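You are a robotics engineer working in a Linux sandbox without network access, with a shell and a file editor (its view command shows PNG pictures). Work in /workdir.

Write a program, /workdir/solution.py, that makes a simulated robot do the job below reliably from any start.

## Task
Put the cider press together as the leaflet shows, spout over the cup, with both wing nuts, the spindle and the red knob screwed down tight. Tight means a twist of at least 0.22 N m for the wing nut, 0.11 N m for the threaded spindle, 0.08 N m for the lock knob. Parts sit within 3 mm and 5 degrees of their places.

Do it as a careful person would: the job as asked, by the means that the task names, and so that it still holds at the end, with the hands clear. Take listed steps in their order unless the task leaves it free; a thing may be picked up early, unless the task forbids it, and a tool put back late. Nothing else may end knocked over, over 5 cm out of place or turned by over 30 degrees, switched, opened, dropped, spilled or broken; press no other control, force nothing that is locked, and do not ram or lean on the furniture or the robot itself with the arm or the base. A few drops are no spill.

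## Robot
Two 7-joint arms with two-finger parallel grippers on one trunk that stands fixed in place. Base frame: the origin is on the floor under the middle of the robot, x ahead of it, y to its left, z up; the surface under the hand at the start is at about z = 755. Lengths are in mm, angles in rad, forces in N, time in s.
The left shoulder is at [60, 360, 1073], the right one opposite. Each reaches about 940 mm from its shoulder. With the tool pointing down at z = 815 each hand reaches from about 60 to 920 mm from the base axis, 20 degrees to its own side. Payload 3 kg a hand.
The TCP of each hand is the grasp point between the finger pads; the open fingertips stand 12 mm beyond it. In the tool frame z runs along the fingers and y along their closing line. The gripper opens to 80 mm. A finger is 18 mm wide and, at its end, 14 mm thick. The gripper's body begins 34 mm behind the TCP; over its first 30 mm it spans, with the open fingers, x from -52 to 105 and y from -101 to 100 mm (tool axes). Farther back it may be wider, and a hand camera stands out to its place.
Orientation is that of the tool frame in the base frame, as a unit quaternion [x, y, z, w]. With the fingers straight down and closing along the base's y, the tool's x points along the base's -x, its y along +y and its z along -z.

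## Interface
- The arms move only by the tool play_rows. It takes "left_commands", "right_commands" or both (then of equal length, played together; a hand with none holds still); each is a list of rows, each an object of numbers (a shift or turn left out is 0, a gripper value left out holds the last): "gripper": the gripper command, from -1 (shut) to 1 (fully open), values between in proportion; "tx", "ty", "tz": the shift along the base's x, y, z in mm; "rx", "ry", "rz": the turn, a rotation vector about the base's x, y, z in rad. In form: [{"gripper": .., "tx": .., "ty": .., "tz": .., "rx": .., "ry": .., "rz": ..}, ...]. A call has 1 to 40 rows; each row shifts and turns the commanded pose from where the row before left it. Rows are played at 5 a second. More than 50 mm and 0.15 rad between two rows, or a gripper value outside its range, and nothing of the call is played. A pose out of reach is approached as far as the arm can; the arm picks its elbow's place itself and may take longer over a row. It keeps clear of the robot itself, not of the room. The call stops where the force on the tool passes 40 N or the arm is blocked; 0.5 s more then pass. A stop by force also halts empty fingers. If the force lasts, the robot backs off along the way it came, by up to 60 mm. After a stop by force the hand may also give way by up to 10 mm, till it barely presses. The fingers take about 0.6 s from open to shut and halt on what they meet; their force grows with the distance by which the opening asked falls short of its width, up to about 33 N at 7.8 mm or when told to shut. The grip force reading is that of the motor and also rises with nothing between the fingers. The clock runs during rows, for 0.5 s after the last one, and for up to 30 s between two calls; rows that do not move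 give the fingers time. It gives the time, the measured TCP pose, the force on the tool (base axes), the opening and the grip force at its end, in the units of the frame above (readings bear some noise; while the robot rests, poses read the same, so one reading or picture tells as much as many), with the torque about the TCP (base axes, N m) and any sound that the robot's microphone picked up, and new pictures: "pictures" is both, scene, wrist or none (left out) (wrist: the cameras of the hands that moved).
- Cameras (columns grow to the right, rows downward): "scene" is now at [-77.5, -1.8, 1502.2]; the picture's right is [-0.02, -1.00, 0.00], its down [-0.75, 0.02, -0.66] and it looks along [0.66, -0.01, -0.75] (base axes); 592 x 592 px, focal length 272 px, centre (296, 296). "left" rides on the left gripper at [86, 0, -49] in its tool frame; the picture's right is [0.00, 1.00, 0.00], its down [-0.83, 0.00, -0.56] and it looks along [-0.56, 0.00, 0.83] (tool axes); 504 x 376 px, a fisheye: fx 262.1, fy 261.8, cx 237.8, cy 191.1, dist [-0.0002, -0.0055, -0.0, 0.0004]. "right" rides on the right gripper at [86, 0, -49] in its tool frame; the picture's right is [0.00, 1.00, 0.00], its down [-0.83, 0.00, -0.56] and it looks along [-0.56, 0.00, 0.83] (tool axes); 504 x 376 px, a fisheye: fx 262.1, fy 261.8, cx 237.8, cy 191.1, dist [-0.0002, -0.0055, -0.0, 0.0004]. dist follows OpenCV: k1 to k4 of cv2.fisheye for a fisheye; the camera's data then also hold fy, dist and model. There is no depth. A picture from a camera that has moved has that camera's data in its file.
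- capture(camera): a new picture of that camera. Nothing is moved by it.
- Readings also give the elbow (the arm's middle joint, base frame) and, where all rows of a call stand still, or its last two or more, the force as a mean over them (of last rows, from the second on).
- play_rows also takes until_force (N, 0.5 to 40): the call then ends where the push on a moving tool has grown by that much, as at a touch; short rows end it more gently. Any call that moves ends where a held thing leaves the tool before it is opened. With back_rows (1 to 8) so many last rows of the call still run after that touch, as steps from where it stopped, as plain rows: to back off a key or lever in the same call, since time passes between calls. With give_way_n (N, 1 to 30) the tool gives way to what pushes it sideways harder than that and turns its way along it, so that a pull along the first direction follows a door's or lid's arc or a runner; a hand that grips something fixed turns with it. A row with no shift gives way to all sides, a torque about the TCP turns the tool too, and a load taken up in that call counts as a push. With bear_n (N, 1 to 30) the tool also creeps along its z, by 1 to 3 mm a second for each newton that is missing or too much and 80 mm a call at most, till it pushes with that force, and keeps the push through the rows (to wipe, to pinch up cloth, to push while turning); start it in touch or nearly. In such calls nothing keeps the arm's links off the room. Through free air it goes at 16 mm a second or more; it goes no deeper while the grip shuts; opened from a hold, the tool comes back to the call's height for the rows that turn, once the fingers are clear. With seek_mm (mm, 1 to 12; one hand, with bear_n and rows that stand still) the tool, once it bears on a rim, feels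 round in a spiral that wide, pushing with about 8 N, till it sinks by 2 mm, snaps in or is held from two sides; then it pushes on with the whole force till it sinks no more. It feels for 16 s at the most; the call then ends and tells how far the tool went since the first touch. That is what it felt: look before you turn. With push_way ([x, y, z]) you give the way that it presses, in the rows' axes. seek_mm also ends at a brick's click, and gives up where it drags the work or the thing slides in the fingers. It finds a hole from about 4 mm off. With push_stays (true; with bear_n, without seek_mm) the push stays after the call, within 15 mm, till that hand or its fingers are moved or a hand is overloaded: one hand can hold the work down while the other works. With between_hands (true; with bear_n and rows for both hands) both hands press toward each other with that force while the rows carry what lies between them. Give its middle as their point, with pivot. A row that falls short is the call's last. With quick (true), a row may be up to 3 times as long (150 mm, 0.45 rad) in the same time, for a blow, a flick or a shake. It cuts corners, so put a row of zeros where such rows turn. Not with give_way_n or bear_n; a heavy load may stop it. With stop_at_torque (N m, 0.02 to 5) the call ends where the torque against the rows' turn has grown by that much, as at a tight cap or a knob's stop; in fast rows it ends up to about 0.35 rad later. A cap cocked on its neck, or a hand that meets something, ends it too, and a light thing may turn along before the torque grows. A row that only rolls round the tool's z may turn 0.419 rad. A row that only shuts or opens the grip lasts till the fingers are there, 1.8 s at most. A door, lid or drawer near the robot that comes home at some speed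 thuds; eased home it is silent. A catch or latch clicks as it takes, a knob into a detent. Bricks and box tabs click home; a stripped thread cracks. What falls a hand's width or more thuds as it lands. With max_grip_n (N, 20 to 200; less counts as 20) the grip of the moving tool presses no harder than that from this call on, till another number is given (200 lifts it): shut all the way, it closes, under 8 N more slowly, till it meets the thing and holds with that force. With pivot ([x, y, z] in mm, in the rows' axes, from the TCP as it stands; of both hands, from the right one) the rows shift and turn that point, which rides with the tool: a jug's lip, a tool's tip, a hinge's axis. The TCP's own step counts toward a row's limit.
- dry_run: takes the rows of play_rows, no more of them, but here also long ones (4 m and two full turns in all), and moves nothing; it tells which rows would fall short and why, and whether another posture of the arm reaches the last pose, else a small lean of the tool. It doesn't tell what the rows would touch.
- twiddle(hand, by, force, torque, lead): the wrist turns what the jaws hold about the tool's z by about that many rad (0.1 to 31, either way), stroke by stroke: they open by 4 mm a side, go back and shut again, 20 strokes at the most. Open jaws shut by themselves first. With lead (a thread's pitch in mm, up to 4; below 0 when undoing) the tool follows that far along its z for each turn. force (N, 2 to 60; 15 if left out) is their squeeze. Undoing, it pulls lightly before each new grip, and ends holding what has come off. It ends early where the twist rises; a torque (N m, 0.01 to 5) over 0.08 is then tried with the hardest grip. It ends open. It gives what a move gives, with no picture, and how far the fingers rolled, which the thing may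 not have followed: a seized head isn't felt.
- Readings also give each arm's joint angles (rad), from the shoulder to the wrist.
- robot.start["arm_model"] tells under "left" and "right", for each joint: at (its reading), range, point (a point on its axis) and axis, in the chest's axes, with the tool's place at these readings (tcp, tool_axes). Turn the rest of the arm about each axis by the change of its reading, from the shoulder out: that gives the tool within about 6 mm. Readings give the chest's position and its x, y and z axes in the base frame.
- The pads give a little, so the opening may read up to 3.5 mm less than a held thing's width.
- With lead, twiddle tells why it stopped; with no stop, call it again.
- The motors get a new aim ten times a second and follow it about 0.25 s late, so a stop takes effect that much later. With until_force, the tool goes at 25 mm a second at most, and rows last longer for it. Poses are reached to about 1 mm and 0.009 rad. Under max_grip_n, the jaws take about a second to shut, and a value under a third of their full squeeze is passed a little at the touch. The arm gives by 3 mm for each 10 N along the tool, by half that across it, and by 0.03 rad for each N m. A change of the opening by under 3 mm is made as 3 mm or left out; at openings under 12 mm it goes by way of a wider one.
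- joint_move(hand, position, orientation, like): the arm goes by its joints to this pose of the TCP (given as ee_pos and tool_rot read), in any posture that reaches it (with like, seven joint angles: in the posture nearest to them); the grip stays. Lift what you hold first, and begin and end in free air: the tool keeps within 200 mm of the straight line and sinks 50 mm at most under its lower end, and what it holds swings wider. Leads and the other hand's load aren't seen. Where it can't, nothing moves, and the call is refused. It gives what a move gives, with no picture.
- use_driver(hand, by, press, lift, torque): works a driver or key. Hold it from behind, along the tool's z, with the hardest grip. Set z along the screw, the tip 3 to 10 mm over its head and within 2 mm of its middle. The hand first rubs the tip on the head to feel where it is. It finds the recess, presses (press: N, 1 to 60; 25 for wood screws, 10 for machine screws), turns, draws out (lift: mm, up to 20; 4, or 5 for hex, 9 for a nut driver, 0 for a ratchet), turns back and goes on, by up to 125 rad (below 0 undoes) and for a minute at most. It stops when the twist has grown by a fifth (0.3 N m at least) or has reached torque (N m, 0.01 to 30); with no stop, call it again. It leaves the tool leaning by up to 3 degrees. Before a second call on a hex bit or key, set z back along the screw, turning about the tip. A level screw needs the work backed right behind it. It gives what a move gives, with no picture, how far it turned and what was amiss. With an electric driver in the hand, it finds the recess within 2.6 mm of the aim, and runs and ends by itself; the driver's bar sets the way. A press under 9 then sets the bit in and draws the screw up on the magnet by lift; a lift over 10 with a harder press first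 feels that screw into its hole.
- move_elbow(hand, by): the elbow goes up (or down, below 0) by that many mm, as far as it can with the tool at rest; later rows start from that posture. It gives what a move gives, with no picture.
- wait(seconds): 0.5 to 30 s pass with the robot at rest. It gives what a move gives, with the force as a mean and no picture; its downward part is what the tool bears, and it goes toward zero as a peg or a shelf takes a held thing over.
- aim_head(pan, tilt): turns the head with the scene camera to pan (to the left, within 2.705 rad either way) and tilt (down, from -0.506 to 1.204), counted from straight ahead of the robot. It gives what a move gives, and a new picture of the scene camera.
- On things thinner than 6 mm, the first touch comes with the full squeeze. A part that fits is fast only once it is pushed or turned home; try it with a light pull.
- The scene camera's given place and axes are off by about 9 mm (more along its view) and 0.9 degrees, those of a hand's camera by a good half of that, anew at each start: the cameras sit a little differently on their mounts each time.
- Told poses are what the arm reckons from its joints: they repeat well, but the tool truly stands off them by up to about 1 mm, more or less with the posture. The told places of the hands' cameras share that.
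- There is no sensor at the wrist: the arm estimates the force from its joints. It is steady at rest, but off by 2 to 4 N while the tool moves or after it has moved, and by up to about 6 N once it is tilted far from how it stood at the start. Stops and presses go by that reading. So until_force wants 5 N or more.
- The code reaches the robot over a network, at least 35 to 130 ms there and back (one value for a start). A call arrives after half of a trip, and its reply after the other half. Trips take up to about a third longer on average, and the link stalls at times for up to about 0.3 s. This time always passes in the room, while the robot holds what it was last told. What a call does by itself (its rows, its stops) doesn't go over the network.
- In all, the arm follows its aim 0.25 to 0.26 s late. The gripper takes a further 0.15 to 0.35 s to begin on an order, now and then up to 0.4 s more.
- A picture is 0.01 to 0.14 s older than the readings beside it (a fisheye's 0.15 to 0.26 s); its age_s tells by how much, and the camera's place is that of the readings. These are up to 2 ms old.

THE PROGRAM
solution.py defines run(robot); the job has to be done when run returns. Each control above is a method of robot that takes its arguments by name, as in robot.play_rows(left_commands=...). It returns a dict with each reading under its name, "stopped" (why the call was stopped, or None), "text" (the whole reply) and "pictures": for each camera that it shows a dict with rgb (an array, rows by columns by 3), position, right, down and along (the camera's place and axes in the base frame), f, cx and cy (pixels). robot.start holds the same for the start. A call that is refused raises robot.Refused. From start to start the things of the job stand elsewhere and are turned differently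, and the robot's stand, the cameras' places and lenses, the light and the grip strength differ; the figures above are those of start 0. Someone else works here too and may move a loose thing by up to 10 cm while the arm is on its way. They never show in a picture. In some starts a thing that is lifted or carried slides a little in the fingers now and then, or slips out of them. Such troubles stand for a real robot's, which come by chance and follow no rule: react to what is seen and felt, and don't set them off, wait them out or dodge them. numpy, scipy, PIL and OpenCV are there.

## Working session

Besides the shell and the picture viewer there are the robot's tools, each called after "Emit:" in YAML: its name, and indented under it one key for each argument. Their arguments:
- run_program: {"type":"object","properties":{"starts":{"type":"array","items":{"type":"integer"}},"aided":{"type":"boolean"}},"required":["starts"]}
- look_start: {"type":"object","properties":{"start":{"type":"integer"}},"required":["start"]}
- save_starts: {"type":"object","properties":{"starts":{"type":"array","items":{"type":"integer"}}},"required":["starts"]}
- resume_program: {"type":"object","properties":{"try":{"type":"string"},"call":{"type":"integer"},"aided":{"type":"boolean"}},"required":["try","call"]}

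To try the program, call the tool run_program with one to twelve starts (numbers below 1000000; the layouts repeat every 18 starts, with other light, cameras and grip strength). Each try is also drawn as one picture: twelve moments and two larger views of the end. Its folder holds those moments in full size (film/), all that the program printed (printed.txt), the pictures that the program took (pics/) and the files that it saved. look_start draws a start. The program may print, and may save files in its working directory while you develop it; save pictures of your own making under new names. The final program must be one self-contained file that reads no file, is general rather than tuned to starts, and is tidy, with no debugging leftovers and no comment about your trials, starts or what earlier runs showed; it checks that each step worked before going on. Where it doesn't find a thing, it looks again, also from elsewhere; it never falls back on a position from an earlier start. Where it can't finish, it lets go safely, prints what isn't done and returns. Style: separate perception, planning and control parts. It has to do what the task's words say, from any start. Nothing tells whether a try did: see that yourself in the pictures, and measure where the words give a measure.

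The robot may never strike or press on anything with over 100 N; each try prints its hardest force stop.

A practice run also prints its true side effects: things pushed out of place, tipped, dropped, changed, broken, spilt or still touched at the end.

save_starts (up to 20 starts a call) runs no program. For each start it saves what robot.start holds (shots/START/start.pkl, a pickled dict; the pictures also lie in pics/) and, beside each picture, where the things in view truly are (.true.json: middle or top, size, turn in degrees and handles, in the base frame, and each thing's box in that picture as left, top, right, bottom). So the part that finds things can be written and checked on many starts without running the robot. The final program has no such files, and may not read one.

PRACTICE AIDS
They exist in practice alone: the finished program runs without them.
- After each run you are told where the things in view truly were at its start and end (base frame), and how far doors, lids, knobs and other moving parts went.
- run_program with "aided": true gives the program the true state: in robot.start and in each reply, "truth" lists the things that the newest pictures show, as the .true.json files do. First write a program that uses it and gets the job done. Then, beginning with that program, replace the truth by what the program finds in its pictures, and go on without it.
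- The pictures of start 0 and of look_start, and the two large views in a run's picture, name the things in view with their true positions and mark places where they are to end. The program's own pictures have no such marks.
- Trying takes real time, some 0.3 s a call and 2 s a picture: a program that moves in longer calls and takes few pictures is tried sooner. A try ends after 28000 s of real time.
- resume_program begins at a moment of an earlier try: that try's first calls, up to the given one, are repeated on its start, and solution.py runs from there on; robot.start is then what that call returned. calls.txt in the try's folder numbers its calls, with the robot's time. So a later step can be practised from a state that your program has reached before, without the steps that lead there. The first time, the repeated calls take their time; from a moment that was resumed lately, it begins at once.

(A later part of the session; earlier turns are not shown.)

```bash
cd /workdir && cat src/e3_fitter.py src/f_job.py dev/log.py dev/resume.py
```

```text
# ======================================================================================
# Control: taking, seating and screwing the parts
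# ======================================================================================

class Fitter:
    """The handwork. Each step checks its result and raises a Setback if that is not as it should be."""

    def __init__(self, bench, scout):
        self.bench, self.scout, self.things = bench, scout, bench.things
        self.failed = []  # tool poses at which the part in question could not be taken

    def approach(self, hand, name, plan):
        """Takes the fingers near a part for a grasp or a drag, following it by sight; gives the pose to go on to."""
        things = self.things
        aim = inverse(things[name]) @ plan.tool
        hand.grip(plan.opening)
        self.bench.go(hand, plan.posture)
        for back in (30, 0):
            match = track(name, [hand.look()], things, (3, 3, 0.5, 0.01, 0.01, 0.04))
            ensure(match.sound and norm(match.pose[:3, 3] - things[name][:3, 3]) < 8, f"the {name} has moved")
            things[name] = match.pose
            if back:
                unhindered(hand.line(things[name] @ aim @ shift(0, 0, -back), 120))
        self.failed.append(things[name] @ aim)
        return self.failed[-1]

    def close_on(self, hand, name, grasp):
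        """Shuts the fingers on a part; gives its pose in the hand."""
        goal = self.approach(hand, name, grasp)
        grazing = self.bench.room(hand).tip_gap(grasp.tool, grasp.opening) < 1.5
        touched = hand.line(moved(goal, -2.5 * grazing * Z), until_force=7)
        ensure(norm(hand.pose[:3, 3] - goal[:3, 3]) < 3.5, f"the fingers met something on the way to the {name}")
        if touched and grazing:
            hand.slide(0.7 * Z)
        unhindered(hand.grip(0))
        ensure(-4.5 < hand.opening - grasp.width < 4 and hand.opening > 1.5, f"the fingers missed the {name}")
        short = (inverse(hand.pose) @ goal)[:3, 3]
        return moved(grasp.held, short * (1, 0, 1))

    def fetch(self, name):
        bench = self.bench
        self.scout.locate(name)
        choice = choose_grasp(name, self.things, bench.stances(name), self.failed)
        if choice is None:
            return self.drag(name)
        stance, grasp, for_seat = choice
        hand = bench.hands[stance.side]
        held = self.close_on(hand, name, grasp)
        hand.load = Load(name, held, hand.opening, grasp.opening, for_seat, self.things.pop(name))
        for step in grasp.way_out:
            unhindered(hand.slide(step, 100))
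        self.scout.measure_load(hand)
        self.failed.clear()

    def drag(self, name):
        """Draws a part out of a corner in which it cannot be grasped."""
        drags = [(plan_drag(stance, name, self.things[name]), stance.side) for stance in self.bench.stances(name)]
        drag, side = min(drags, key=lambda option: option[0].cost if option[0] else np.inf)
        ensure(drag, f"the {name} cannot be grasped as it lies")
        hand = self.bench.hands[side]
        goal = self.approach(hand, name, drag)
        unhindered(hand.line(moved(goal, 3 * Z), until_force=7))
        ensure(hand.slide(-9 * Z, until_force=5), f"the finger missed the {name}")
        hand.slide(-1.5 * Z)
        stopped = hand.slide(drag.way, 25)
        self.things[name] = moved(self.things[name], (hand.pose - goal)[:3, 3] * (1, 1, 0))
        hand.slide(7 * Z)
        unhindered(hand.slide(-APPROACH * hand.pose[:3, 2], 120) or stopped)

    def let_go(self, hand):
        load, hand.load = hand.load, None
        self.things[load.name] = hand.pose @ load.held
        hand.grip(load.opening)
        unhindered(hand.slide(-RETREAT * hand.pose[:3, 2], 120))

    def lay_down(self, hand):
        """Puts the held part on a free spot of the board."""
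        bench, load = self.bench, hand.load
        room, shoulders = bench.room(hand), [each.arm.shoulder for each in bench.hands.values()]
        spots = resting_poses(room, load.name, load.lay, self.things["board"], shoulders)
        setting = best_setting(room, spots, load.held, load.opening, HOVER, hand.posture)
        ensure(setting, f"there is nowhere to put the {load.name} down")
        bench.go(hand, setting.posture)
        ensure(still_held(hand), f"the {load.name} has slipped out")
        hand.line(moved(setting.part @ inverse(load.held), -10 * Z), until_force=6)
        self.let_go(hand)

    def aim(self, hand):
        """Measures the held part and its seat in one picture; gives the tool pose that brings them together."""
        name, things = hand.load.name, self.things
        seat, picture = SEATS[name], self.scout.measure_load(hand)
        self.scout.measure_press([picture], seat_of(name, things)[:3, 3])
        match = track(seat.host, [picture], things, (0.7, 0.7, 0.05, 0.001, 0.001, 0.004))
        if match.edges > 0.3:
            things[seat.host] = match.pose
        return seating_tool(hand.pose, hand.load.held, seat_of(name, things), seat.period)

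    def hover(self, hand):
        """Brings the held part right over its seat; gives the tool pose that seats it."""
        bench, load = self.bench, hand.load
        lead_in = SEATS[load.name].lead_in
        for _ in range(3):
            setting = best_setting(bench.room(hand), seat_poses(load.name, self.things), load.held, load.opening,
                                   lead_in + HOVER, hand.posture)
            load.for_seat = setting is not None
            ensure(setting, f"the {load.name} cannot be seated as it is held")
            bench.go(hand, setting.posture)
            goal = self.aim(hand)
            if norm((goal - hand.pose)[:2, 3]) < 10 and norm(rotation_between(hand.pose, goal)) < 10 * DEG:
                break
        else:
            raise Setback(f"the {load.name} does not lie still in the hand")
        for height in (10, 6, 4):
            unhindered(hand.line(moved(goal, (lead_in + height) * Z), 60))
            goal = self.aim(hand)
            if norm((goal - hand.pose)[:2, 3]) < 0.5 and norm(rotation_between(hand.pose, goal)) < 1 * DEG:
                break
        else:
            unhindered(hand.line(moved(goal, (lead_in + 2.5) * Z), 60))
        return goal

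    def insert(self, hand, goal):
        """Lowers the held part till it rests, feeling for the way in if it is held up."""
        name = hand.load.name

        def home():
            return hand.pose[2, 3] - goal[2, 3] < 2.5

        def lower():
            hand.slide((goal[2, 3] - 5 - hand.pose[2, 3]) * Z, until_force=6)

        lower()
        for _ in range(2):
            if not home() and still_held(hand):
                hand.rows([np.zeros(6)] * 2, bear_n=8, seek_mm=4, push_way=[0, 0, -1])
                if not home():
                    lower()
        ensure(still_held(hand), f"the {name} has slipped out")
        ensure(home(), f"the {name} does not go in")

    def seat(self, hand):
        name = hand.load.name
        hand.load.tries += 1
        self.insert(hand, self.hover(hand))
        self.let_go(hand)
        self.things[name] = on_seat(name, self.things)
        ensure(self.scout.is_seated(name, hand), f"the {name} is not in its place")
        self.things[name] = on_seat(name, self.things, SEATS[name].pitch == 0)
        self.bench.press.append(name)

    def screw(self, name):
        bench, things, turning = self.bench, self.things, TURNINGS[kind_of(name)]
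        plans = [(*turning_posture(hand.arm, name, things[name]), hand) for hand in bench.hands.values()]
        posture, cost, hand = min(plans, key=lambda plan: plan[1] + plan[2].parked)
        ensure(np.isfinite(cost), f"the {name} is out of reach for screwing")
        hand.grip(turning.opening)
        bench.go(hand, posture - 0.8 * np.eye(7)[6])
        for _ in range(2):
            self.scout.measure_press([hand.look()], things[name][:3, 3])
            over = carry(things[name], (0, 0, turning.height + HOVER))
            unhindered(hand.line(pose_of((aligning(hand.pose[:3, 2], -Z) @ hand.pose)[:3, :3], over), 60))
        unhindered(hand.roll(STROKE_END - hand.posture[6]))
        idle = hand.twist
        across = (yaw_of(things[name]) - yaw_of(hand.pose)) % np.pi
        unhindered(hand.roll(-(across if kind_of(name) == "nut" else turning.stroke)))
        ensure(not hand.slide(-HOVER * Z, until_force=8), f"the fingers met something on the way to the {name}")
        self.wind(hand, name, idle)
        hand.grip(turning.opening)
        things[name] = on_seat(name, things) @ shift(0, 0, -SEATS[name].travel)
        unhindered(hand.slide(45 * Z, 120))
        ensure(self.scout.is_seated(name, hand, SEATS[name].travel), f"the {name} is not all the way down")

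    def wind(self, hand, name, idle):
        """Turns a part clockwise, stroke by stroke, till it is tight."""
        seat, turning, winged = SEATS[name], TURNINGS[kind_of(name)], kind_of(name) == "nut"
        twists, sunk, turned, slips = [idle], 0.0, 0.0, 0
        while turned < 2 * np.pi * (seat.travel / seat.pitch + 3):
            unhindered(hand.grip(0))
            ensure(hand.opening > turning.width - 5, f"the fingers missed the {name}")
            angle = STROKE_END - hand.posture[6]
            sink = min(seat.pitch * angle / (2 * np.pi), seat.travel - sunk)
            stopped = hand.roll(angle, sink, stop_at_torque=0.6)
            sunk, turned, free = sunk + sink, turned + angle, np.median(twists)
            if winged and (stopped or hand.twist - free > 0.2) and self.draw_tight(hand, free + turning.twist):
                self.things[name] = shift(*self.things[name][:3, 3]) @ turn(Z, yaw_of(hand.pose) + 0.8)
                return
            slips = slips + 1 if hand.twist - free > turning.twist else 0
            if slips == 2:
                return
            twists += [] if slips else [hand.twist]
            hand.grip(turning.opening)
            unhindered(hand.roll(STROKE_END - turning.stroke - hand.posture[6]))
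        raise Setback(f"the {name} does not draw tight")

    @staticmethod
    def draw_tight(hand, twist):
        """Turns on in small steps till the torque reading reaches a value; False if the wrist's range ends first."""
        while hand.twist < twist:
            if hand.posture[6] > STROKE_END + 0.55:
                return False
            unhindered(hand.roll(4 * DEG))
        return True

    def draw_frame(self):
        """Draws the frame nearer by its lip, if no arm could screw over its middle."""
        bench, things = self.bench, self.things
        pull = pull_needed([hand.arm for hand in bench.hands.values()], things)
        if not pull.any():
            return
        for stance in bench.stances("frame"):
            grasp = best_grasp(stance, proper_grasps(stance.room, "frame", things["frame"]), [[pull]], lambda _: 0)
            if grasp:
                hand = bench.hands[stance.side]
                held = self.close_on(hand, "frame", grasp)
                stopped = hand.slide(pull, 25)
                things["frame"] = righted(hand.pose @ held, GRIPS["frame"].contact)
                hand.grip(grasp.opening)
                unhindered(hand.slide(-APPROACH * hand.pose[:3, 2], 120) or stopped)
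                return self.scout.measure_press([hand.look()], things["frame"][:3, 3])
        raise Setback("the frame cannot be grasped")

    def recover(self):
        """Brings the hands into free air after a setback, and notes a part that has slipped out."""
        for hand in self.bench.hands.values():
            if hand.load and not still_held(hand):
                load, hand.load = hand.load, None
                self.things[load.name] = hand.pose @ load.held
                self.things[load.name][2, 3] = self.things["board"][2, 3] + 10
            if hand.parked:
                continue
            if not hand.load:
                hand.grip(min(hand.opening + 14, WIDE_OPEN) if hand.reading("finger_force") > 8 else hand.opening)
            room = self.bench.room(hand)
            for _ in range(5):
                if room.gap(hand.posture, hand.opening, hand.load and hand.load.body) > 15:
                    break
                hand.slide(22 * (Z if hand.load else -hand.pose[:3, 2]), 100)


# ======================================================================================
# The job
# ======================================================================================

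def persist(fitter, step, tries):
    """Calls a step till it returns True, recovering from setbacks; gives whether it did so within its tries."""
    for _ in range(tries):
        try:
            if step():
                return True
        except Setback as setback:
            print(f"Setback: {setback}.")
            with suppress(Setback):
                fitter.recover()
    return False


def advance(fitter, name):
    """Does what comes next for a part; gives whether the part is done with."""
    bench = fitter.bench
    hand = next((hand for hand in bench.hands.values() if hand.load), None)
    if bench.press_lost:
        fitter.scout.find_press()
    if name in bench.press:
        if SEATS[name].pitch:
            fitter.screw(name)
        return True
    if hand is None:
        fitter.fetch(name)
    elif hand.load.for_seat and hand.load.tries < 3:
        fitter.seat(hand)
    else:
        fitter.lay_down(hand)
    return False


def run(robot):
    bench = Bench(robot)
    scout = Scout(bench)
    fitter = Fitter(bench, scout)
    undone = list(SEATS)
    if persist(fitter, lambda: scout.survey() or True, 3):
        persist(fitter, lambda: fitter.draw_frame() or True, 3)
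        while undone and persist(fitter, lambda: advance(fitter, undone[0]), 24):
            undone.pop(0)
        for hand in bench.hands.values():
            if hand.load:
                persist(fitter, lambda: fitter.lay_down(hand) or True, 2)
            persist(fitter, lambda: bench.park(hand) or True, 2)
    print(f"Not done: {', '.join(undone)}." if undone else "The press is put together.")


# ---------------- dev logging
import pickle, time, traceback, copy
np.set_printoptions(precision=1,suppress=True,linewidth=200)
_L=open('log.txt','w'); _S=dict(n=0,pic=0,t=0.0,truth={},link=None,bench=None); _SEEN=[]
def _log(*a): print(f"{_S['t']:6.1f}",*a,file=_L,flush=True)
_call=Link.call
def _logged(self,control,**a):
    _S['n']+=1; _S['link']=self
    try: r=_call(self,control,**a)
    except Setback as e: _log(f"  #{_S['n']} REFUSED {control} {e}"); _S['n']-=1; raise
    R=self.readings; _S['t']=R['time_s']
    if r.get('truth'): _S['truth']=r['truth']
    if control=='capture': return r
    if control!='wait':
        skip=('_ee_pos','_tool_rot','_wrist','_opening','_finger','_joint angles','_elbow','chest','head pan','time_s','joints allow')
        extra=[l for l in r['text'].split('\n') if l.strip() and not any(s in l.split(':')[0] for s in skip)]
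        h=a.get('hand') or ('left' if 'left_commands' in a else 'right')
        o={k:v for k,v in a.items() if k in('until_force','seek_mm','stop_at_torque','bear_n','give_way_n')}
        rows=a.get(h+'_commands') or []; tot=np.array([sum(x.get(k,0) for x in rows) for k in('tx','ty','tz')]); rot=np.array([sum(x.get(k,0) for x in rows) for k in('rx','ry','rz')])/DEG
        _log(f"  #{_S['n']} {control[:4]} {h[0]}",*([tot] if tot.any() else []),*(['R',rot] if abs(rot).max()>.5 else []),*o,f"-> {np.array(R[h+'_ee_pos'])} F{np.array(R[h+'_wrist_force'])} Tz{R[h+'_wrist_torque'][2]} o{R[h+'_opening']} q7={R[h+'_joint angles'][6]:.2f}",*[e[:150] for e in extra])
    return r
Link.call=_logged
_look=Hand.look
def _look2(self):
    p=_look(self); p.n=_S['pic']; _S['pic']+=1; d=self.link.readings['pictures'][self.side]
    pickle.dump(dict(pic=d,side=self.side,opening=p.opening,truth=_S['truth'],call=_S['n'],t=_S['t']),open(f'snap_{p.n:03d}.pkl','wb')); return p
Hand.look=_look2
_TN={'cup':'juice cup','beam':'cross beam','frame':'press frame'}
def _err(name,pose):
    k=kind_of(name); c=carry(pose,SHAPES[k].middle); ts=[t for t in _S['truth'] or [] if _TN.get(k,k) in t['name']]
    if not ts: return ''
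    t=min(ts,key=lambda t:norm(t['centre']-c)); return f"err{c-t['centre']} tilt{t['tilt']}"
def _wrap(fn,label,parse):
    def w(*a,**k):
        t0=time.process_time(); name,pics,things=parse(a); before=dict(things); m=fn(*a,**k)
        _SEEN.append(dict(label=label,name=name,pics=[p.n for p in pics],pose=m and m.pose,things=before,mounts=[(p.mount.error,p.mount.white) for p in pics],t=_S['t'],args=[x for x in a if isinstance(x,(np.ndarray,tuple))],members=list(_S['bench'].press)))
        pickle.dump(_SEEN,open('seen.pkl','wb'))
        _log(f"[{len(_SEEN)-1}] {label} {name} p{[p.n for p in pics]}",'NONE' if m is None else f"{carry(m.pose,shape_of(name).middle)} y{yaw_of(m.pose)/DEG:.1f} t{tilt_of(m.pose)/DEG:.1f} c{m.colour:.1f} e{m.edges:.2f} s{m.seen:.1f} {_err(name,m.pose)}",f'{time.process_time()-t0:.1f}s')
        return m
    return w
find_part=_wrap(find_part,'find',lambda a:a[:3]); track=_wrap(track,'track',lambda a:a[:3])
track_press=_wrap(track_press,'press',lambda a:('frame',a[0],a[1])); find_held=_wrap(find_held,'held',lambda a:(a[0],[a[1]],a[2]))
_cg=choose_grasp
def choose_grasp(name,things,stances,failed):
    t0=time.process_time(); c=_cg(name,things,stances,failed)
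    _log('GRASP',name,c and f"{c[0].side} seat={c[2]} cost{c[1].cost:.1f} {np.round(c[1].style,1)} w{c[1].width:.1f} o{c[1].opening:.1f} out{np.round(c[1].way_out).tolist()}",f'{time.process_time()-t0:.1f}s')
    pickle.dump((name,dict(things),{s.side:s.posture for s in stances}),open(f"plan_{name.replace(' ','')}.pkl",'wb')); return c
def _step(cls,name):
    fn=getattr(cls,name)
    def w(self,*a,**k):
        arg=[x if isinstance(x,str) else (x.load.name if x.load else x.side) for x in a if isinstance(x,(str,Hand))]
        if name in('fetch','seat','screw','lay_down','draw_frame','recover'):
            b=self.bench; pickle.dump(dict(things=dict(b.things),press=list(b.press),hands={s:(h.mount.error,h.mount.white,h.offset,h.load and dict(h.load.__dict__)) for s,h in b.hands.items()}),open(f"state_{_S['n']:04d}.pkl",'wb'))
        _log('==',name,*arg,f"(call {_S['n']})")
        try: r=fn(self,*a,**k)
        except Setback as e:
            if not hasattr(e,'told'): e.told=1; _log('SETBACK',e)
            raise
        if name in('misfit',): _log('   misfit %.1f mm %.1f deg'%(r[0],r[1]/DEG))
        if name=='aim': _log('   aim',(r-a[0].pose)[:3,3],rotation_between(a[0].pose,r)/DEG,'held',a[0].load.held[:3,3],a[0].load.held[:3,2]*100)
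        return r
    setattr(cls,name,w)
for _n in('drag','fetch','seat','screw','lay_down','draw_frame','recover','aim','insert','wind'): _step(Fitter,_n)
for _n in('survey','misfit'): _step(Scout,_n)
_binit=Bench.__init__
def _binit2(self,robot): _binit(self,robot); _S['bench']=self
Bench.__init__=_binit2
_run=run
def run(robot):
    t0=time.time()
    try: _run(robot)
    except Exception: print(traceback.format_exc()[-900:]); _log(traceback.format_exc())
    print('sim %.0f real %.0f cpu %.0f'%(_S['t'],time.time()-t0,time.process_time()))

# ---------------- dev resume
import glob,re
class _Shim:
    def __init__(s,robot,start): s.r=robot; s.start=start
    def __getattr__(s,k): return getattr(s.r,k)
def _resume(robot):
    t=robot.start['time_s']; best=None
    for f in glob.glob('/workdir/runs/*/state_*.pkl'):
        d=f.rsplit('/',1)[0]; n=int(f[-8:-4])
        if not any(d.endswith(r) for r in RESUME): continue
        l=[l.split() for l in open(d+'/calls.txt') if l.split()[0]==str(n)]
        if l and (best is None or abs(float(l[0][1])-t)<best[0]): best=(abs(float(l[0][1])-t),f,d)
    print('state',best[1][-32:],'%.1f'%best[0]); st=pickle.load(open(best[1],'rb')); _S['n']=int(best[1][-8:-4])+3; _S['t']=t
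    start=dict(pickle.load(open('/workdir/shots/%d/start.pkl'%(int(best[2].split('start')[1])%18),'rb')))
    start.update({k:v for k,v in robot.wait(seconds=.5).items() if k!='pictures'})
    start['pictures']={s:robot.capture(camera=s)['pictures'][s] for s in('left','right')}
    return _Shim(robot,start),st
def _survey(self):
    b=self.bench; b.things.update({k:pose_of(Rotation.from_matrix(v[:3,:3]).as_matrix(),v[:3,3]) for k,v in _ST['things'].items()}); b.press=_ST['press']; b.unseen=0.
    for s,(e,w,o,l) in _ST['hands'].items():
        h=b.hands[s]; h.mount.error,h.mount.white=e,w; h.load=l and Load(**l)
    for n in b.press[1:]:
        if not SEATS[n].pitch: b.things[n]=on_seat(n,b.things,True)
_adv=advance
def advance(fitter,name):
    p=fitter.bench.press
    if name in p[:-1] or (name in p and name in globals().get('DONE',())): return True
    return _adv(fitter,name)
_run2=run
def run(robot):
    global _ST
    if robot.start['time_s']>0: robot,_ST=_resume(robot); Scout.survey=_survey
    _run2(robot)
```

```bash
cd /workdir && cat src/c0_colour.py src/c1_fit.py src/c2_board.py | head -c 29900
```

```text
# ======================================================================================
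# Perception: colours
# ======================================================================================

# Tints are (log red/green, log blue/green, log brightness), less those of the board in the same camera.
# Each material is a mixture of Gaussians: (share, three means, three spreads).
TINTS = {
    "board": [(0.81, 0.00, 0.00, 0.0, 0.02, 0.02, 0.2), (0.19, 0.05, -0.04, -0.4, 0.04, 0.04, 0.3)],
    "table": [(0.36, 0.49, -0.22, -0.9, 0.04, 0.05, 0.3), (0.36, 0.56, -0.32, -0.8, 0.04, 0.05, 0.2),
              (0.20, 0.38, -0.08, -0.5, 0.05, 0.05, 0.2), (0.08, 0.23, 0.03, 0.0, 0.07, 0.04, 0.3)],
    "paint": [(0.71, 0.86, -0.03, -0.8, 0.12, 0.05, 0.3), (0.29, 0.56, 0.05, -0.3, 0.16, 0.03, 0.3)],
    "red": [(0.58, 1.16, -0.08, -0.8, 0.15, 0.04, 0.4), (0.33, 1.04, 0.01, -0.3, 0.11, 0.03, 0.2),
            (0.09, 0.68, 0.06, 0.1, 0.17, 0.03, 0.3)],
    "steel": [(0.41, 0.10, 0.06, 0.0, 0.03, 0.04, 0.5), (0.31, 0.09, 0.01, -0.6, 0.07, 0.04, 0.4),
              (0.24, 0.18, -0.04, -0.2, 0.03, 0.03, 0.3), (0.04, 0.30, -0.06, -0.8, 0.12, 0.06, 0.4)],
    "thread": [(0.52, 0.11, 0.02, -0.7, 0.06, 0.04, 0.3), (0.45, 0.09, 0.09, -0.3, 0.03, 0.03, 0.3),
               (0.03, 0.29, -0.05, -1.1, 0.11, 0.08, 0.3)],
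    "nickel": [(0.54, 0.16, -0.04, -0.2, 0.06, 0.03, 0.3), (0.44, 0.11, 0.05, 0.3, 0.03, 0.03, 0.3),
               (0.02, 0.32, -0.11, -0.8, 0.11, 0.06, 0.3)],
    "enamel": [(0.85, 0.12, -0.02, -0.3, 0.03, 0.04, 0.4), (0.15, 0.05, 0.18, -0.2, 0.05, 0.11, 0.4)],
    "iron": [(0.43, 0.11, 0.09, -0.6, 0.03, 0.03, 0.3), (0.41, 0.11, 0.00, -1.0, 0.08, 0.05, 0.4),
             (0.16, 0.31, -0.19, -1.3, 0.09, 0.08, 0.4)],
    "oak": [(0.60, 0.48, -0.49, -0.9, 0.04, 0.07, 0.4), (0.40, 0.39, -0.32, -0.7, 0.05, 0.07, 0.4)],
    "beech": [(0.41, 0.32, -0.24, -0.2, 0.04, 0.04, 0.3), (0.33, 0.39, -0.33, -0.3, 0.03, 0.04, 0.3),
              (0.26, 0.24, -0.16, 0.2, 0.03, 0.04, 0.2)],
    "brass": [(0.56, 0.35, -0.60, -0.5, 0.03, 0.08, 0.3), (0.33, 0.28, -0.45, -0.2, 0.05, 0.08, 0.4),
              (0.11, 0.44, -0.68, -1.2, 0.10, 0.17, 0.4)],
}
TINT_AXES = (np.arange(-0.4, 1.7, 0.015), np.arange(-1.2, 0.6, 0.015), np.arange(-2.4, 1.3, 0.15))


def tint_table(mixture):
    table = 0
    for share, *numbers in mixture:
        red, blue, light = (np.exp(-0.5 * ((axis - mean) / spread) ** 2) / (2.5 * spread)
                            for axis, mean, spread in zip(TINT_AXES, numbers[:3], numbers[3:]))
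        table = table + share * red[:, None, None] * blue[:, None] * light
    return table.astype(np.float32).ravel()


LIKELIHOODS = {material: tint_table(mixture) for material, mixture in TINTS.items()}
LIKELIHOODS["backdrop"] = 0.3 * (LIKELIHOODS["board"] + LIKELIHOODS["table"]) + 0.02 * sum(LIKELIHOODS.values()) + 0.03


def tint_cells(tints):
    """Where each tint is found in the tables of likelihoods."""
    index = [np.rint((tints[..., k] - axis[0]) / (axis[1] - axis[0])).astype(int) for k, axis in enumerate(TINT_AXES)]
    return np.ravel_multi_index(index, [len(axis) for axis in TINT_AXES], mode="clip")


def backdrop_likelihood(cells, beyond):
    """How likely each pixel's tint is for board or table, or, `beyond` the work, for whatever is seen there."""
    counts = np.bincount(cells[beyond], minlength=len(LIKELIHOODS["backdrop"])).astype(np.float32)
    counts = cv2.GaussianBlur(counts.reshape([len(axis) for axis in TINT_AXES]), (0, 0), 1.0).ravel()
    cell_size = np.prod([axis[1] - axis[0] for axis in TINT_AXES])
    return LIKELIHOODS["backdrop"][cells] + beyond * counts[cells] * np.float32(0.5 / cell_size / (beyond.sum() + 1))


# ======================================================================================
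# Perception: pictures, and fitting a model's edges to them
# ======================================================================================

class Mount:
    """How a camera truly sits relative to its told place, and the tints in which it shows the board."""

    SPREAD = (3.5, 3.5, 5.5, 0.006, 0.006, 0.006)

    def __init__(self):
        self.error = np.eye(4)
        self.white = np.zeros(3, np.float32)


class Picture:
    """A camera picture with its geometry; for a hand's camera, `opening` is that of the fingers in it."""

    def __init__(self, data, mount, opening=None):
        self.rgb = np.ascontiguousarray(data["rgb"])
        self.smooth = cv2.GaussianBlur(self.rgb.astype(np.float32), (0, 0), 0.6)
        red, green, blue = np.log(self.smooth + 8).transpose(2, 0, 1)
        self.tints = np.dstack([red - green, blue - green, (red + green + blue) / 3])
        axes = Rotation.from_matrix(np.c_[data["right"], data["down"], data["along"]]).as_matrix()
        self.told = pose_of(axes, data["position"])
        self.mount, self.opening = mount, opening
        self.tool = self.told @ inverse(CAMERA_ON_TOOL)
        self.blockers = [] if opening is None else [(hand_shape(opening), self.tool)]
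        self.focal = np.array([data["f"], data.get("fy", data["f"])], float)
        self.centre = np.array([data["cx"], data["cy"]], float) - 0.5
        self.bend = np.asarray(data["dist"], float) if data.get("model") == "fisheye" else None
        self.size = np.array(self.rgb.shape[1::-1])

    @property
    def pose(self):
        return self.told @ self.mount.error

    @property
    def eye(self):
        return self.pose[:3, 3]

    def image_of(self, local):
        """Pixels of points that are given in the camera's own frame."""
        if self.bend is None:
            return self.centre + self.focal * local[..., :2] / np.maximum(local[..., 2:], 1.0)
        off_axis = np.maximum(norm(local[..., :2]), 1e-9)
        a = np.arctan2(off_axis, local[..., 2])
        k, s = self.bend, np.minimum(a * a, 2.0)
        a = a * (1 + s * (k[0] + s * (k[1] + s * (k[2] + s * k[3]))))
        return self.centre + self.focal * local[..., :2] * (a / off_axis)[..., None]

    def project(self, points):
        return self.image_of(carry(inverse(self.pose), points))

    def inside(self, pixels, margin=4):
        within = ((pixels > margin) & (pixels < self.size - 1 - margin)).all(-1)
        if self.bend is not None:
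            within &= norm(pixels - self.centre) < self.focal[0] - margin
        return within

    def sample(self, pixels, image=None):
        """Values of the picture, or of an image derived from it, at an (n, m, 2) array of pixels."""
        return cv2.remap(self.smooth if image is None else image, np.ascontiguousarray(pixels, np.float32), None,
                         cv2.INTER_LINEAR, borderMode=cv2.BORDER_REPLICATE)


def hidden(points, eye, bodies, slack=0.8):
    """Which points cannot be seen from the eye because one of the (shape, pose) bodies is in the way."""
    result = np.zeros(len(points), bool)
    rays = points - eye
    lengths = norm(rays)
    rays = rays / lengths[:, None]
    for shape, pose in bodies:
        to_middle = carry(pose, shape.middle) - eye
        near = np.flatnonzero(~result & (norm(np.cross(rays, to_middle)) < shape.radius))
        if not len(near):
            continue
        corners = shape.corners - carry(inverse(pose), eye)
        height = (shape.normals * corners[:, 0]).sum(1)
        corners, normals, height = corners[height < 0], shape.normals[height < 0], height[height < 0]
        local = (rays[near] @ pose[:3, :3]).astype(np.float32)
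        hit = np.ones((len(near), len(corners)), bool)
        for k in range(3):
            hit &= local @ np.cross(corners[:, k], corners[:, k - 1]).T.astype(np.float32) >= 0
        i, j = np.nonzero(hit)
        depth = height[j] / np.minimum((local[i] * normals[j]).sum(1), -1e-9)
        result[near[i[depth < lengths[near[i]] - slack]]] = True
    return result


@dataclass
class Edges:
    """Points on a shape's visible edges, in its own frame; `rim` marks those that border on the background."""
    points: np.ndarray
    directions: np.ndarray
    outward: np.ndarray
    rim: np.ndarray


def visible_edges(shape, pose, picture, others=(), spacing=2.5, most=400):
    eye = carry(inverse(pose), picture.eye)
    facing = ((eye - shape.corners[:, 0]) * shape.normals).sum(1)[shape.edge_faces] > 0
    outline = facing[:, 0] != facing[:, 1]
    chosen = np.flatnonzero(outline | (shape.creases & facing[:, 0]))
    edges = shape.edges[chosen]
    spans = edges[:, 1] - edges[:, 0]
    sight = edges.mean(1) - eye
    lengths = norm(np.cross(spans, unit(sight))) / norm(sight) * picture.focal[0]
    ends = np.cumsum(lengths)
    marks = np.arange(0.5, ends[-1] - 0.01, max(spacing, ends[-1] / (2 * most)))
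    k = np.searchsorted(ends, marks)
    points = edges[k, 1] - spans[k] * ((ends[k] - marks) / lengths[k])[:, None]
    out = unit(shape.normals[shape.edge_faces[chosen[k]]].sum(1))
    keep = np.flatnonzero(picture.inside(picture.project(carry(pose, points))))
    bodies = [(shape, pose), *others]
    keep = keep[~hidden(carry(pose, points[keep] + 0.15 * out[keep]), picture.eye, bodies)]
    points, directions, rim = points[keep], unit(spans[k[keep]]), outline[chosen[k[keep]]]
    outward = unit(np.cross(directions, points - eye))
    outward *= np.sign((outward * out[keep]).sum(1, keepdims=True) + 1e-9)
    rim[rim] = ~hidden(carry(pose, eye + 9 * (points[rim] + 2.5 * outward[rim] - eye)), picture.eye, bodies[:1])
    return Edges(points, directions, outward, rim)


def edge_normals(picture, pose, edges):
    """The edge points' pixels and the outward normals there."""
    pixels, ahead, aside = (picture.project(carry(pose, edges.points + 0.2 * way))
                            for way in (0, edges.directions, edges.outward))
    normals = unit(ahead - pixels)[:, ::-1] * (1, -1)
    return pixels, normals * np.sign((normals * (aside - pixels)).sum(1, keepdims=True) + 1e-9)


def nearest_edges(picture, pixels, normals, reach, odds=None, rim=None):
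    """Offset along each normal to the picture's most likely edge there, and how clear it is (0 to 1).

    With a map of the odds for the shape's colours, rim points prefer edges at which those colours end.
    """
    offsets = np.arange(-np.ceil(reach) - 1, np.ceil(reach) + 1.01, 0.5)
    line = pixels[:, None] + offsets[:, None] * normals[:, None]
    aside = 1.2 * normals[:, None, ::-1] * (1, -1)
    left, middle, right = (picture.sample(line + k * aside) for k in (-1, 0, 1))
    level = (left + middle + right) / 3
    slope = norm(level[:, 2:] - level[:, :-2])
    drift = norm(right - left)[:, 1:-1] / 2.4
    contrast = np.maximum(slope - drift, 0) / (3.0 + 0.04 * level[:, 1:-1].mean(-1))
    before, peak, after = slope[:, :-2], slope[:, 1:-1], slope[:, 2:]
    place = offsets[2:-2] + 0.25 * (before - after) / np.minimum(before - 2 * peak + after, -1e-6)
    contrast = contrast[:, 1:-1] * ((peak >= before) & (peak > after))
    fitting = np.ones_like(contrast)
    if odds is not None:
        within = np.cumsum(picture.sample(line, odds), axis=1)[:, 2:-2] / 2
        lack = np.maximum(within.max(1, keepdims=True) - within - 1.5, 0)
        fitting[rim] = 0.1 + 0.9 * np.exp(-0.6 * lack[rim])
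    near = np.exp(-0.5 * np.minimum(place / (0.6 * reach), 9) ** 2)
    best = np.argmax(np.sqrt(np.minimum(contrast, 4)) * fitting * near, axis=1)
    rows = np.arange(len(pixels))
    contrast = contrast[rows, best]
    return np.clip(place[rows, best], -reach, reach), contrast ** 2 / (1 + contrast ** 2) * fitting[rows, best]


def twist(step):
    return pose_of(cv2.Rodrigues(np.asarray(step[3:], float))[0], step[:3])


def untwist(pose):
    return np.r_[pose[:3, 3], Rotation.from_matrix(pose[:3, :3]).as_rotvec()]


@dataclass
class Guess:
    """A shape's pose, and how far it may be off: along and about the axes of `basis`."""
    shape: Shape
    pose: np.ndarray
    spread: tuple
    basis: np.ndarray = None
    only_in: Picture = None
    odds: dict = field(default_factory=dict)

    def __post_init__(self):
        if self.basis is None:
            self.basis = shift(*carry(self.pose, self.shape.middle))
        self.first = self.pose


INDEPENDENT_POINTS = 40  # neighbouring edge points share their errors, so a sight counts for no more than these


def edge_equations(guess, picture, edges, reach):
    """Residuals of the edge points, their weights, and their slopes by the guess's and the camera's twist."""
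    pixels, normals = edge_normals(picture, guess.pose, edges)
    offset, clear = nearest_edges(picture, pixels, normals, reach, guess.odds.get(picture), edges.rim)
    placed = carry(guess.pose, edges.points)
    local = carry(inverse(picture.pose), placed)
    slope = np.stack([((picture.image_of(local + 0.01 * e) - pixels) * normals).sum(1) for e in np.eye(3)], 1) * 100
    in_basis = slope @ picture.pose[:3, :3].T @ guess.basis[:3, :3]
    by_guess = np.c_[in_basis, np.cross(carry(inverse(guess.basis), placed), in_basis)]
    by_camera = -np.c_[slope, np.cross(local, slope)]
    weight = clear / (1 + (offset / (0.3 + 0.25 * reach)) ** 2) / (0.5 + 0.25 * reach) ** 2
    return offset, weight * min(1, INDEPENDENT_POINTS / len(offset)), by_guess, by_camera


def fit(guesses, pictures, reaches=(6, 4, 2.5, 1.5), others=(), mount=None, most=400):
    """Moves the guesses, and the camera's mount if one is given, till their edges lie on the pictures'."""
    count = 6 * (len(guesses) + 1)
    spread = np.concatenate([g.spread for g in guesses] + [Mount.SPREAD])
    firmness = 1 / np.maximum(spread, 1e-5) ** 2
    for reach in reaches:
        sights = []
        for picture in pictures:
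            present = [g for g in guesses if g.only_in in (None, picture)]
            for i, guess in enumerate(guesses):
                if any(guess is g for g in present):
                    rest = [(g.shape, g.pose) for g in present if g is not guess] + list(others)
                    rest += [] if guess.only_in else picture.blockers
                    edges = visible_edges(guess.shape, guess.pose, picture, rest, most=most)
                    if len(edges.points) > 3:
                        sights.append((i, picture, edges))
        for _ in range(4):
            drift = [untwist(inverse(g.basis) @ g.pose @ inverse(g.first) @ g.basis) for g in guesses]
            drift = np.concatenate(drift + [untwist(mount.error) if mount else np.zeros(6)])
            matrix, side = np.diag(firmness), -firmness * drift
            for i, picture, edges in sights:
                offset, weight, by_guess, by_camera = edge_equations(guesses[i], picture, edges, reach)
                slopes = np.c_[by_guess, by_camera * (picture.mount is mount)]
                index = np.r_[6 * i:6 * i + 6, count - 6:count]
                matrix[np.ix_(index, index)] += slopes.T @ (slopes * weight[:, None])
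                side[index] += slopes.T @ (weight * offset)
            steps = np.linalg.solve(matrix, side).reshape(-1, 6) * 1.3
            for guess, step in zip(guesses, steps):
                guess.pose = guess.basis @ twist(step) @ inverse(guess.basis) @ guess.pose
            if mount:
                mount.error = mount.error @ twist(steps[-1])
    return guesses


# ======================================================================================
# Perception: finding the board
# ======================================================================================

def board_contrast(pictures, middle, span, step, yaws):
    """The board's pose near `middle` at which it looks greenest against the table and the frame on it."""
    x, y = BOARD_HALF
    rim = np.array([(u * x, v * y) for u in np.linspace(-1, 1, 5) for v in np.linspace(-1, 1, 13)
                    if 1 in (abs(u), abs(v))])
    outward = np.sign(rim) * (abs(rim) == BOARD_HALF)
    frame = SHAPES["frame"]
    paint = frame.points[(frame.materials[frame.point_faces] == "paint") & (frame.normals[frame.point_faces, 2] > 0.9)]
    groups = [(np.c_[rim - 1.2 * step * outward, np.zeros(len(rim))], 1.0),
              (np.c_[rim + 1.2 * step * outward, np.full(len(rim), -BOARD_THICK)], -0.6),
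              (paint[::len(paint) // 40] + FRAME_ON_BOARD, -0.4)]
    offsets = np.arange(-span, span + 1, step)
    places = np.array([(u, v, 0) for u in offsets for v in offsets]) + middle
    scores = np.zeros((len(yaws), len(places)))
    for picture in pictures:
        green = cv2.GaussianBlur(np.clip(-picture.tints[..., 0], -0.6, 0.4), (0, 0), 1.0)
        for k, yaw in enumerate(yaws):
            for points, weight in groups:
                pixels = picture.project(places[:, None] + carry(turn(Z, yaw), points))
                values = np.where(picture.inside(pixels), picture.sample(pixels, green), np.median(green))
                scores[k] += weight * values.mean(1) / len(pictures)
    k, best = np.unravel_index(scores.argmax(), scores.shape)
    return shift(*places[best]) @ turn(Z, yaws[k]), scores.max()


def board_tints(pictures, board):
    """The tints of the board's top in these pictures."""
    x, y = BOARD_HALF - 15
    points = carry(board, [(u, v, 0) for u in np.linspace(-x, x, 12) for v in np.linspace(-y, y, 36)])
    samples = []
    for picture in pictures:
        pixels = picture.project(points)
        samples.append(picture.sample(pixels[None], picture.tints)[0][picture.inside(pixels)])
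    samples = np.concatenate(samples)
    greenest = samples[samples[:, 0] < np.percentile(samples[:, 0], 20) + 0.04]
    return np.median(greenest, axis=0)
```

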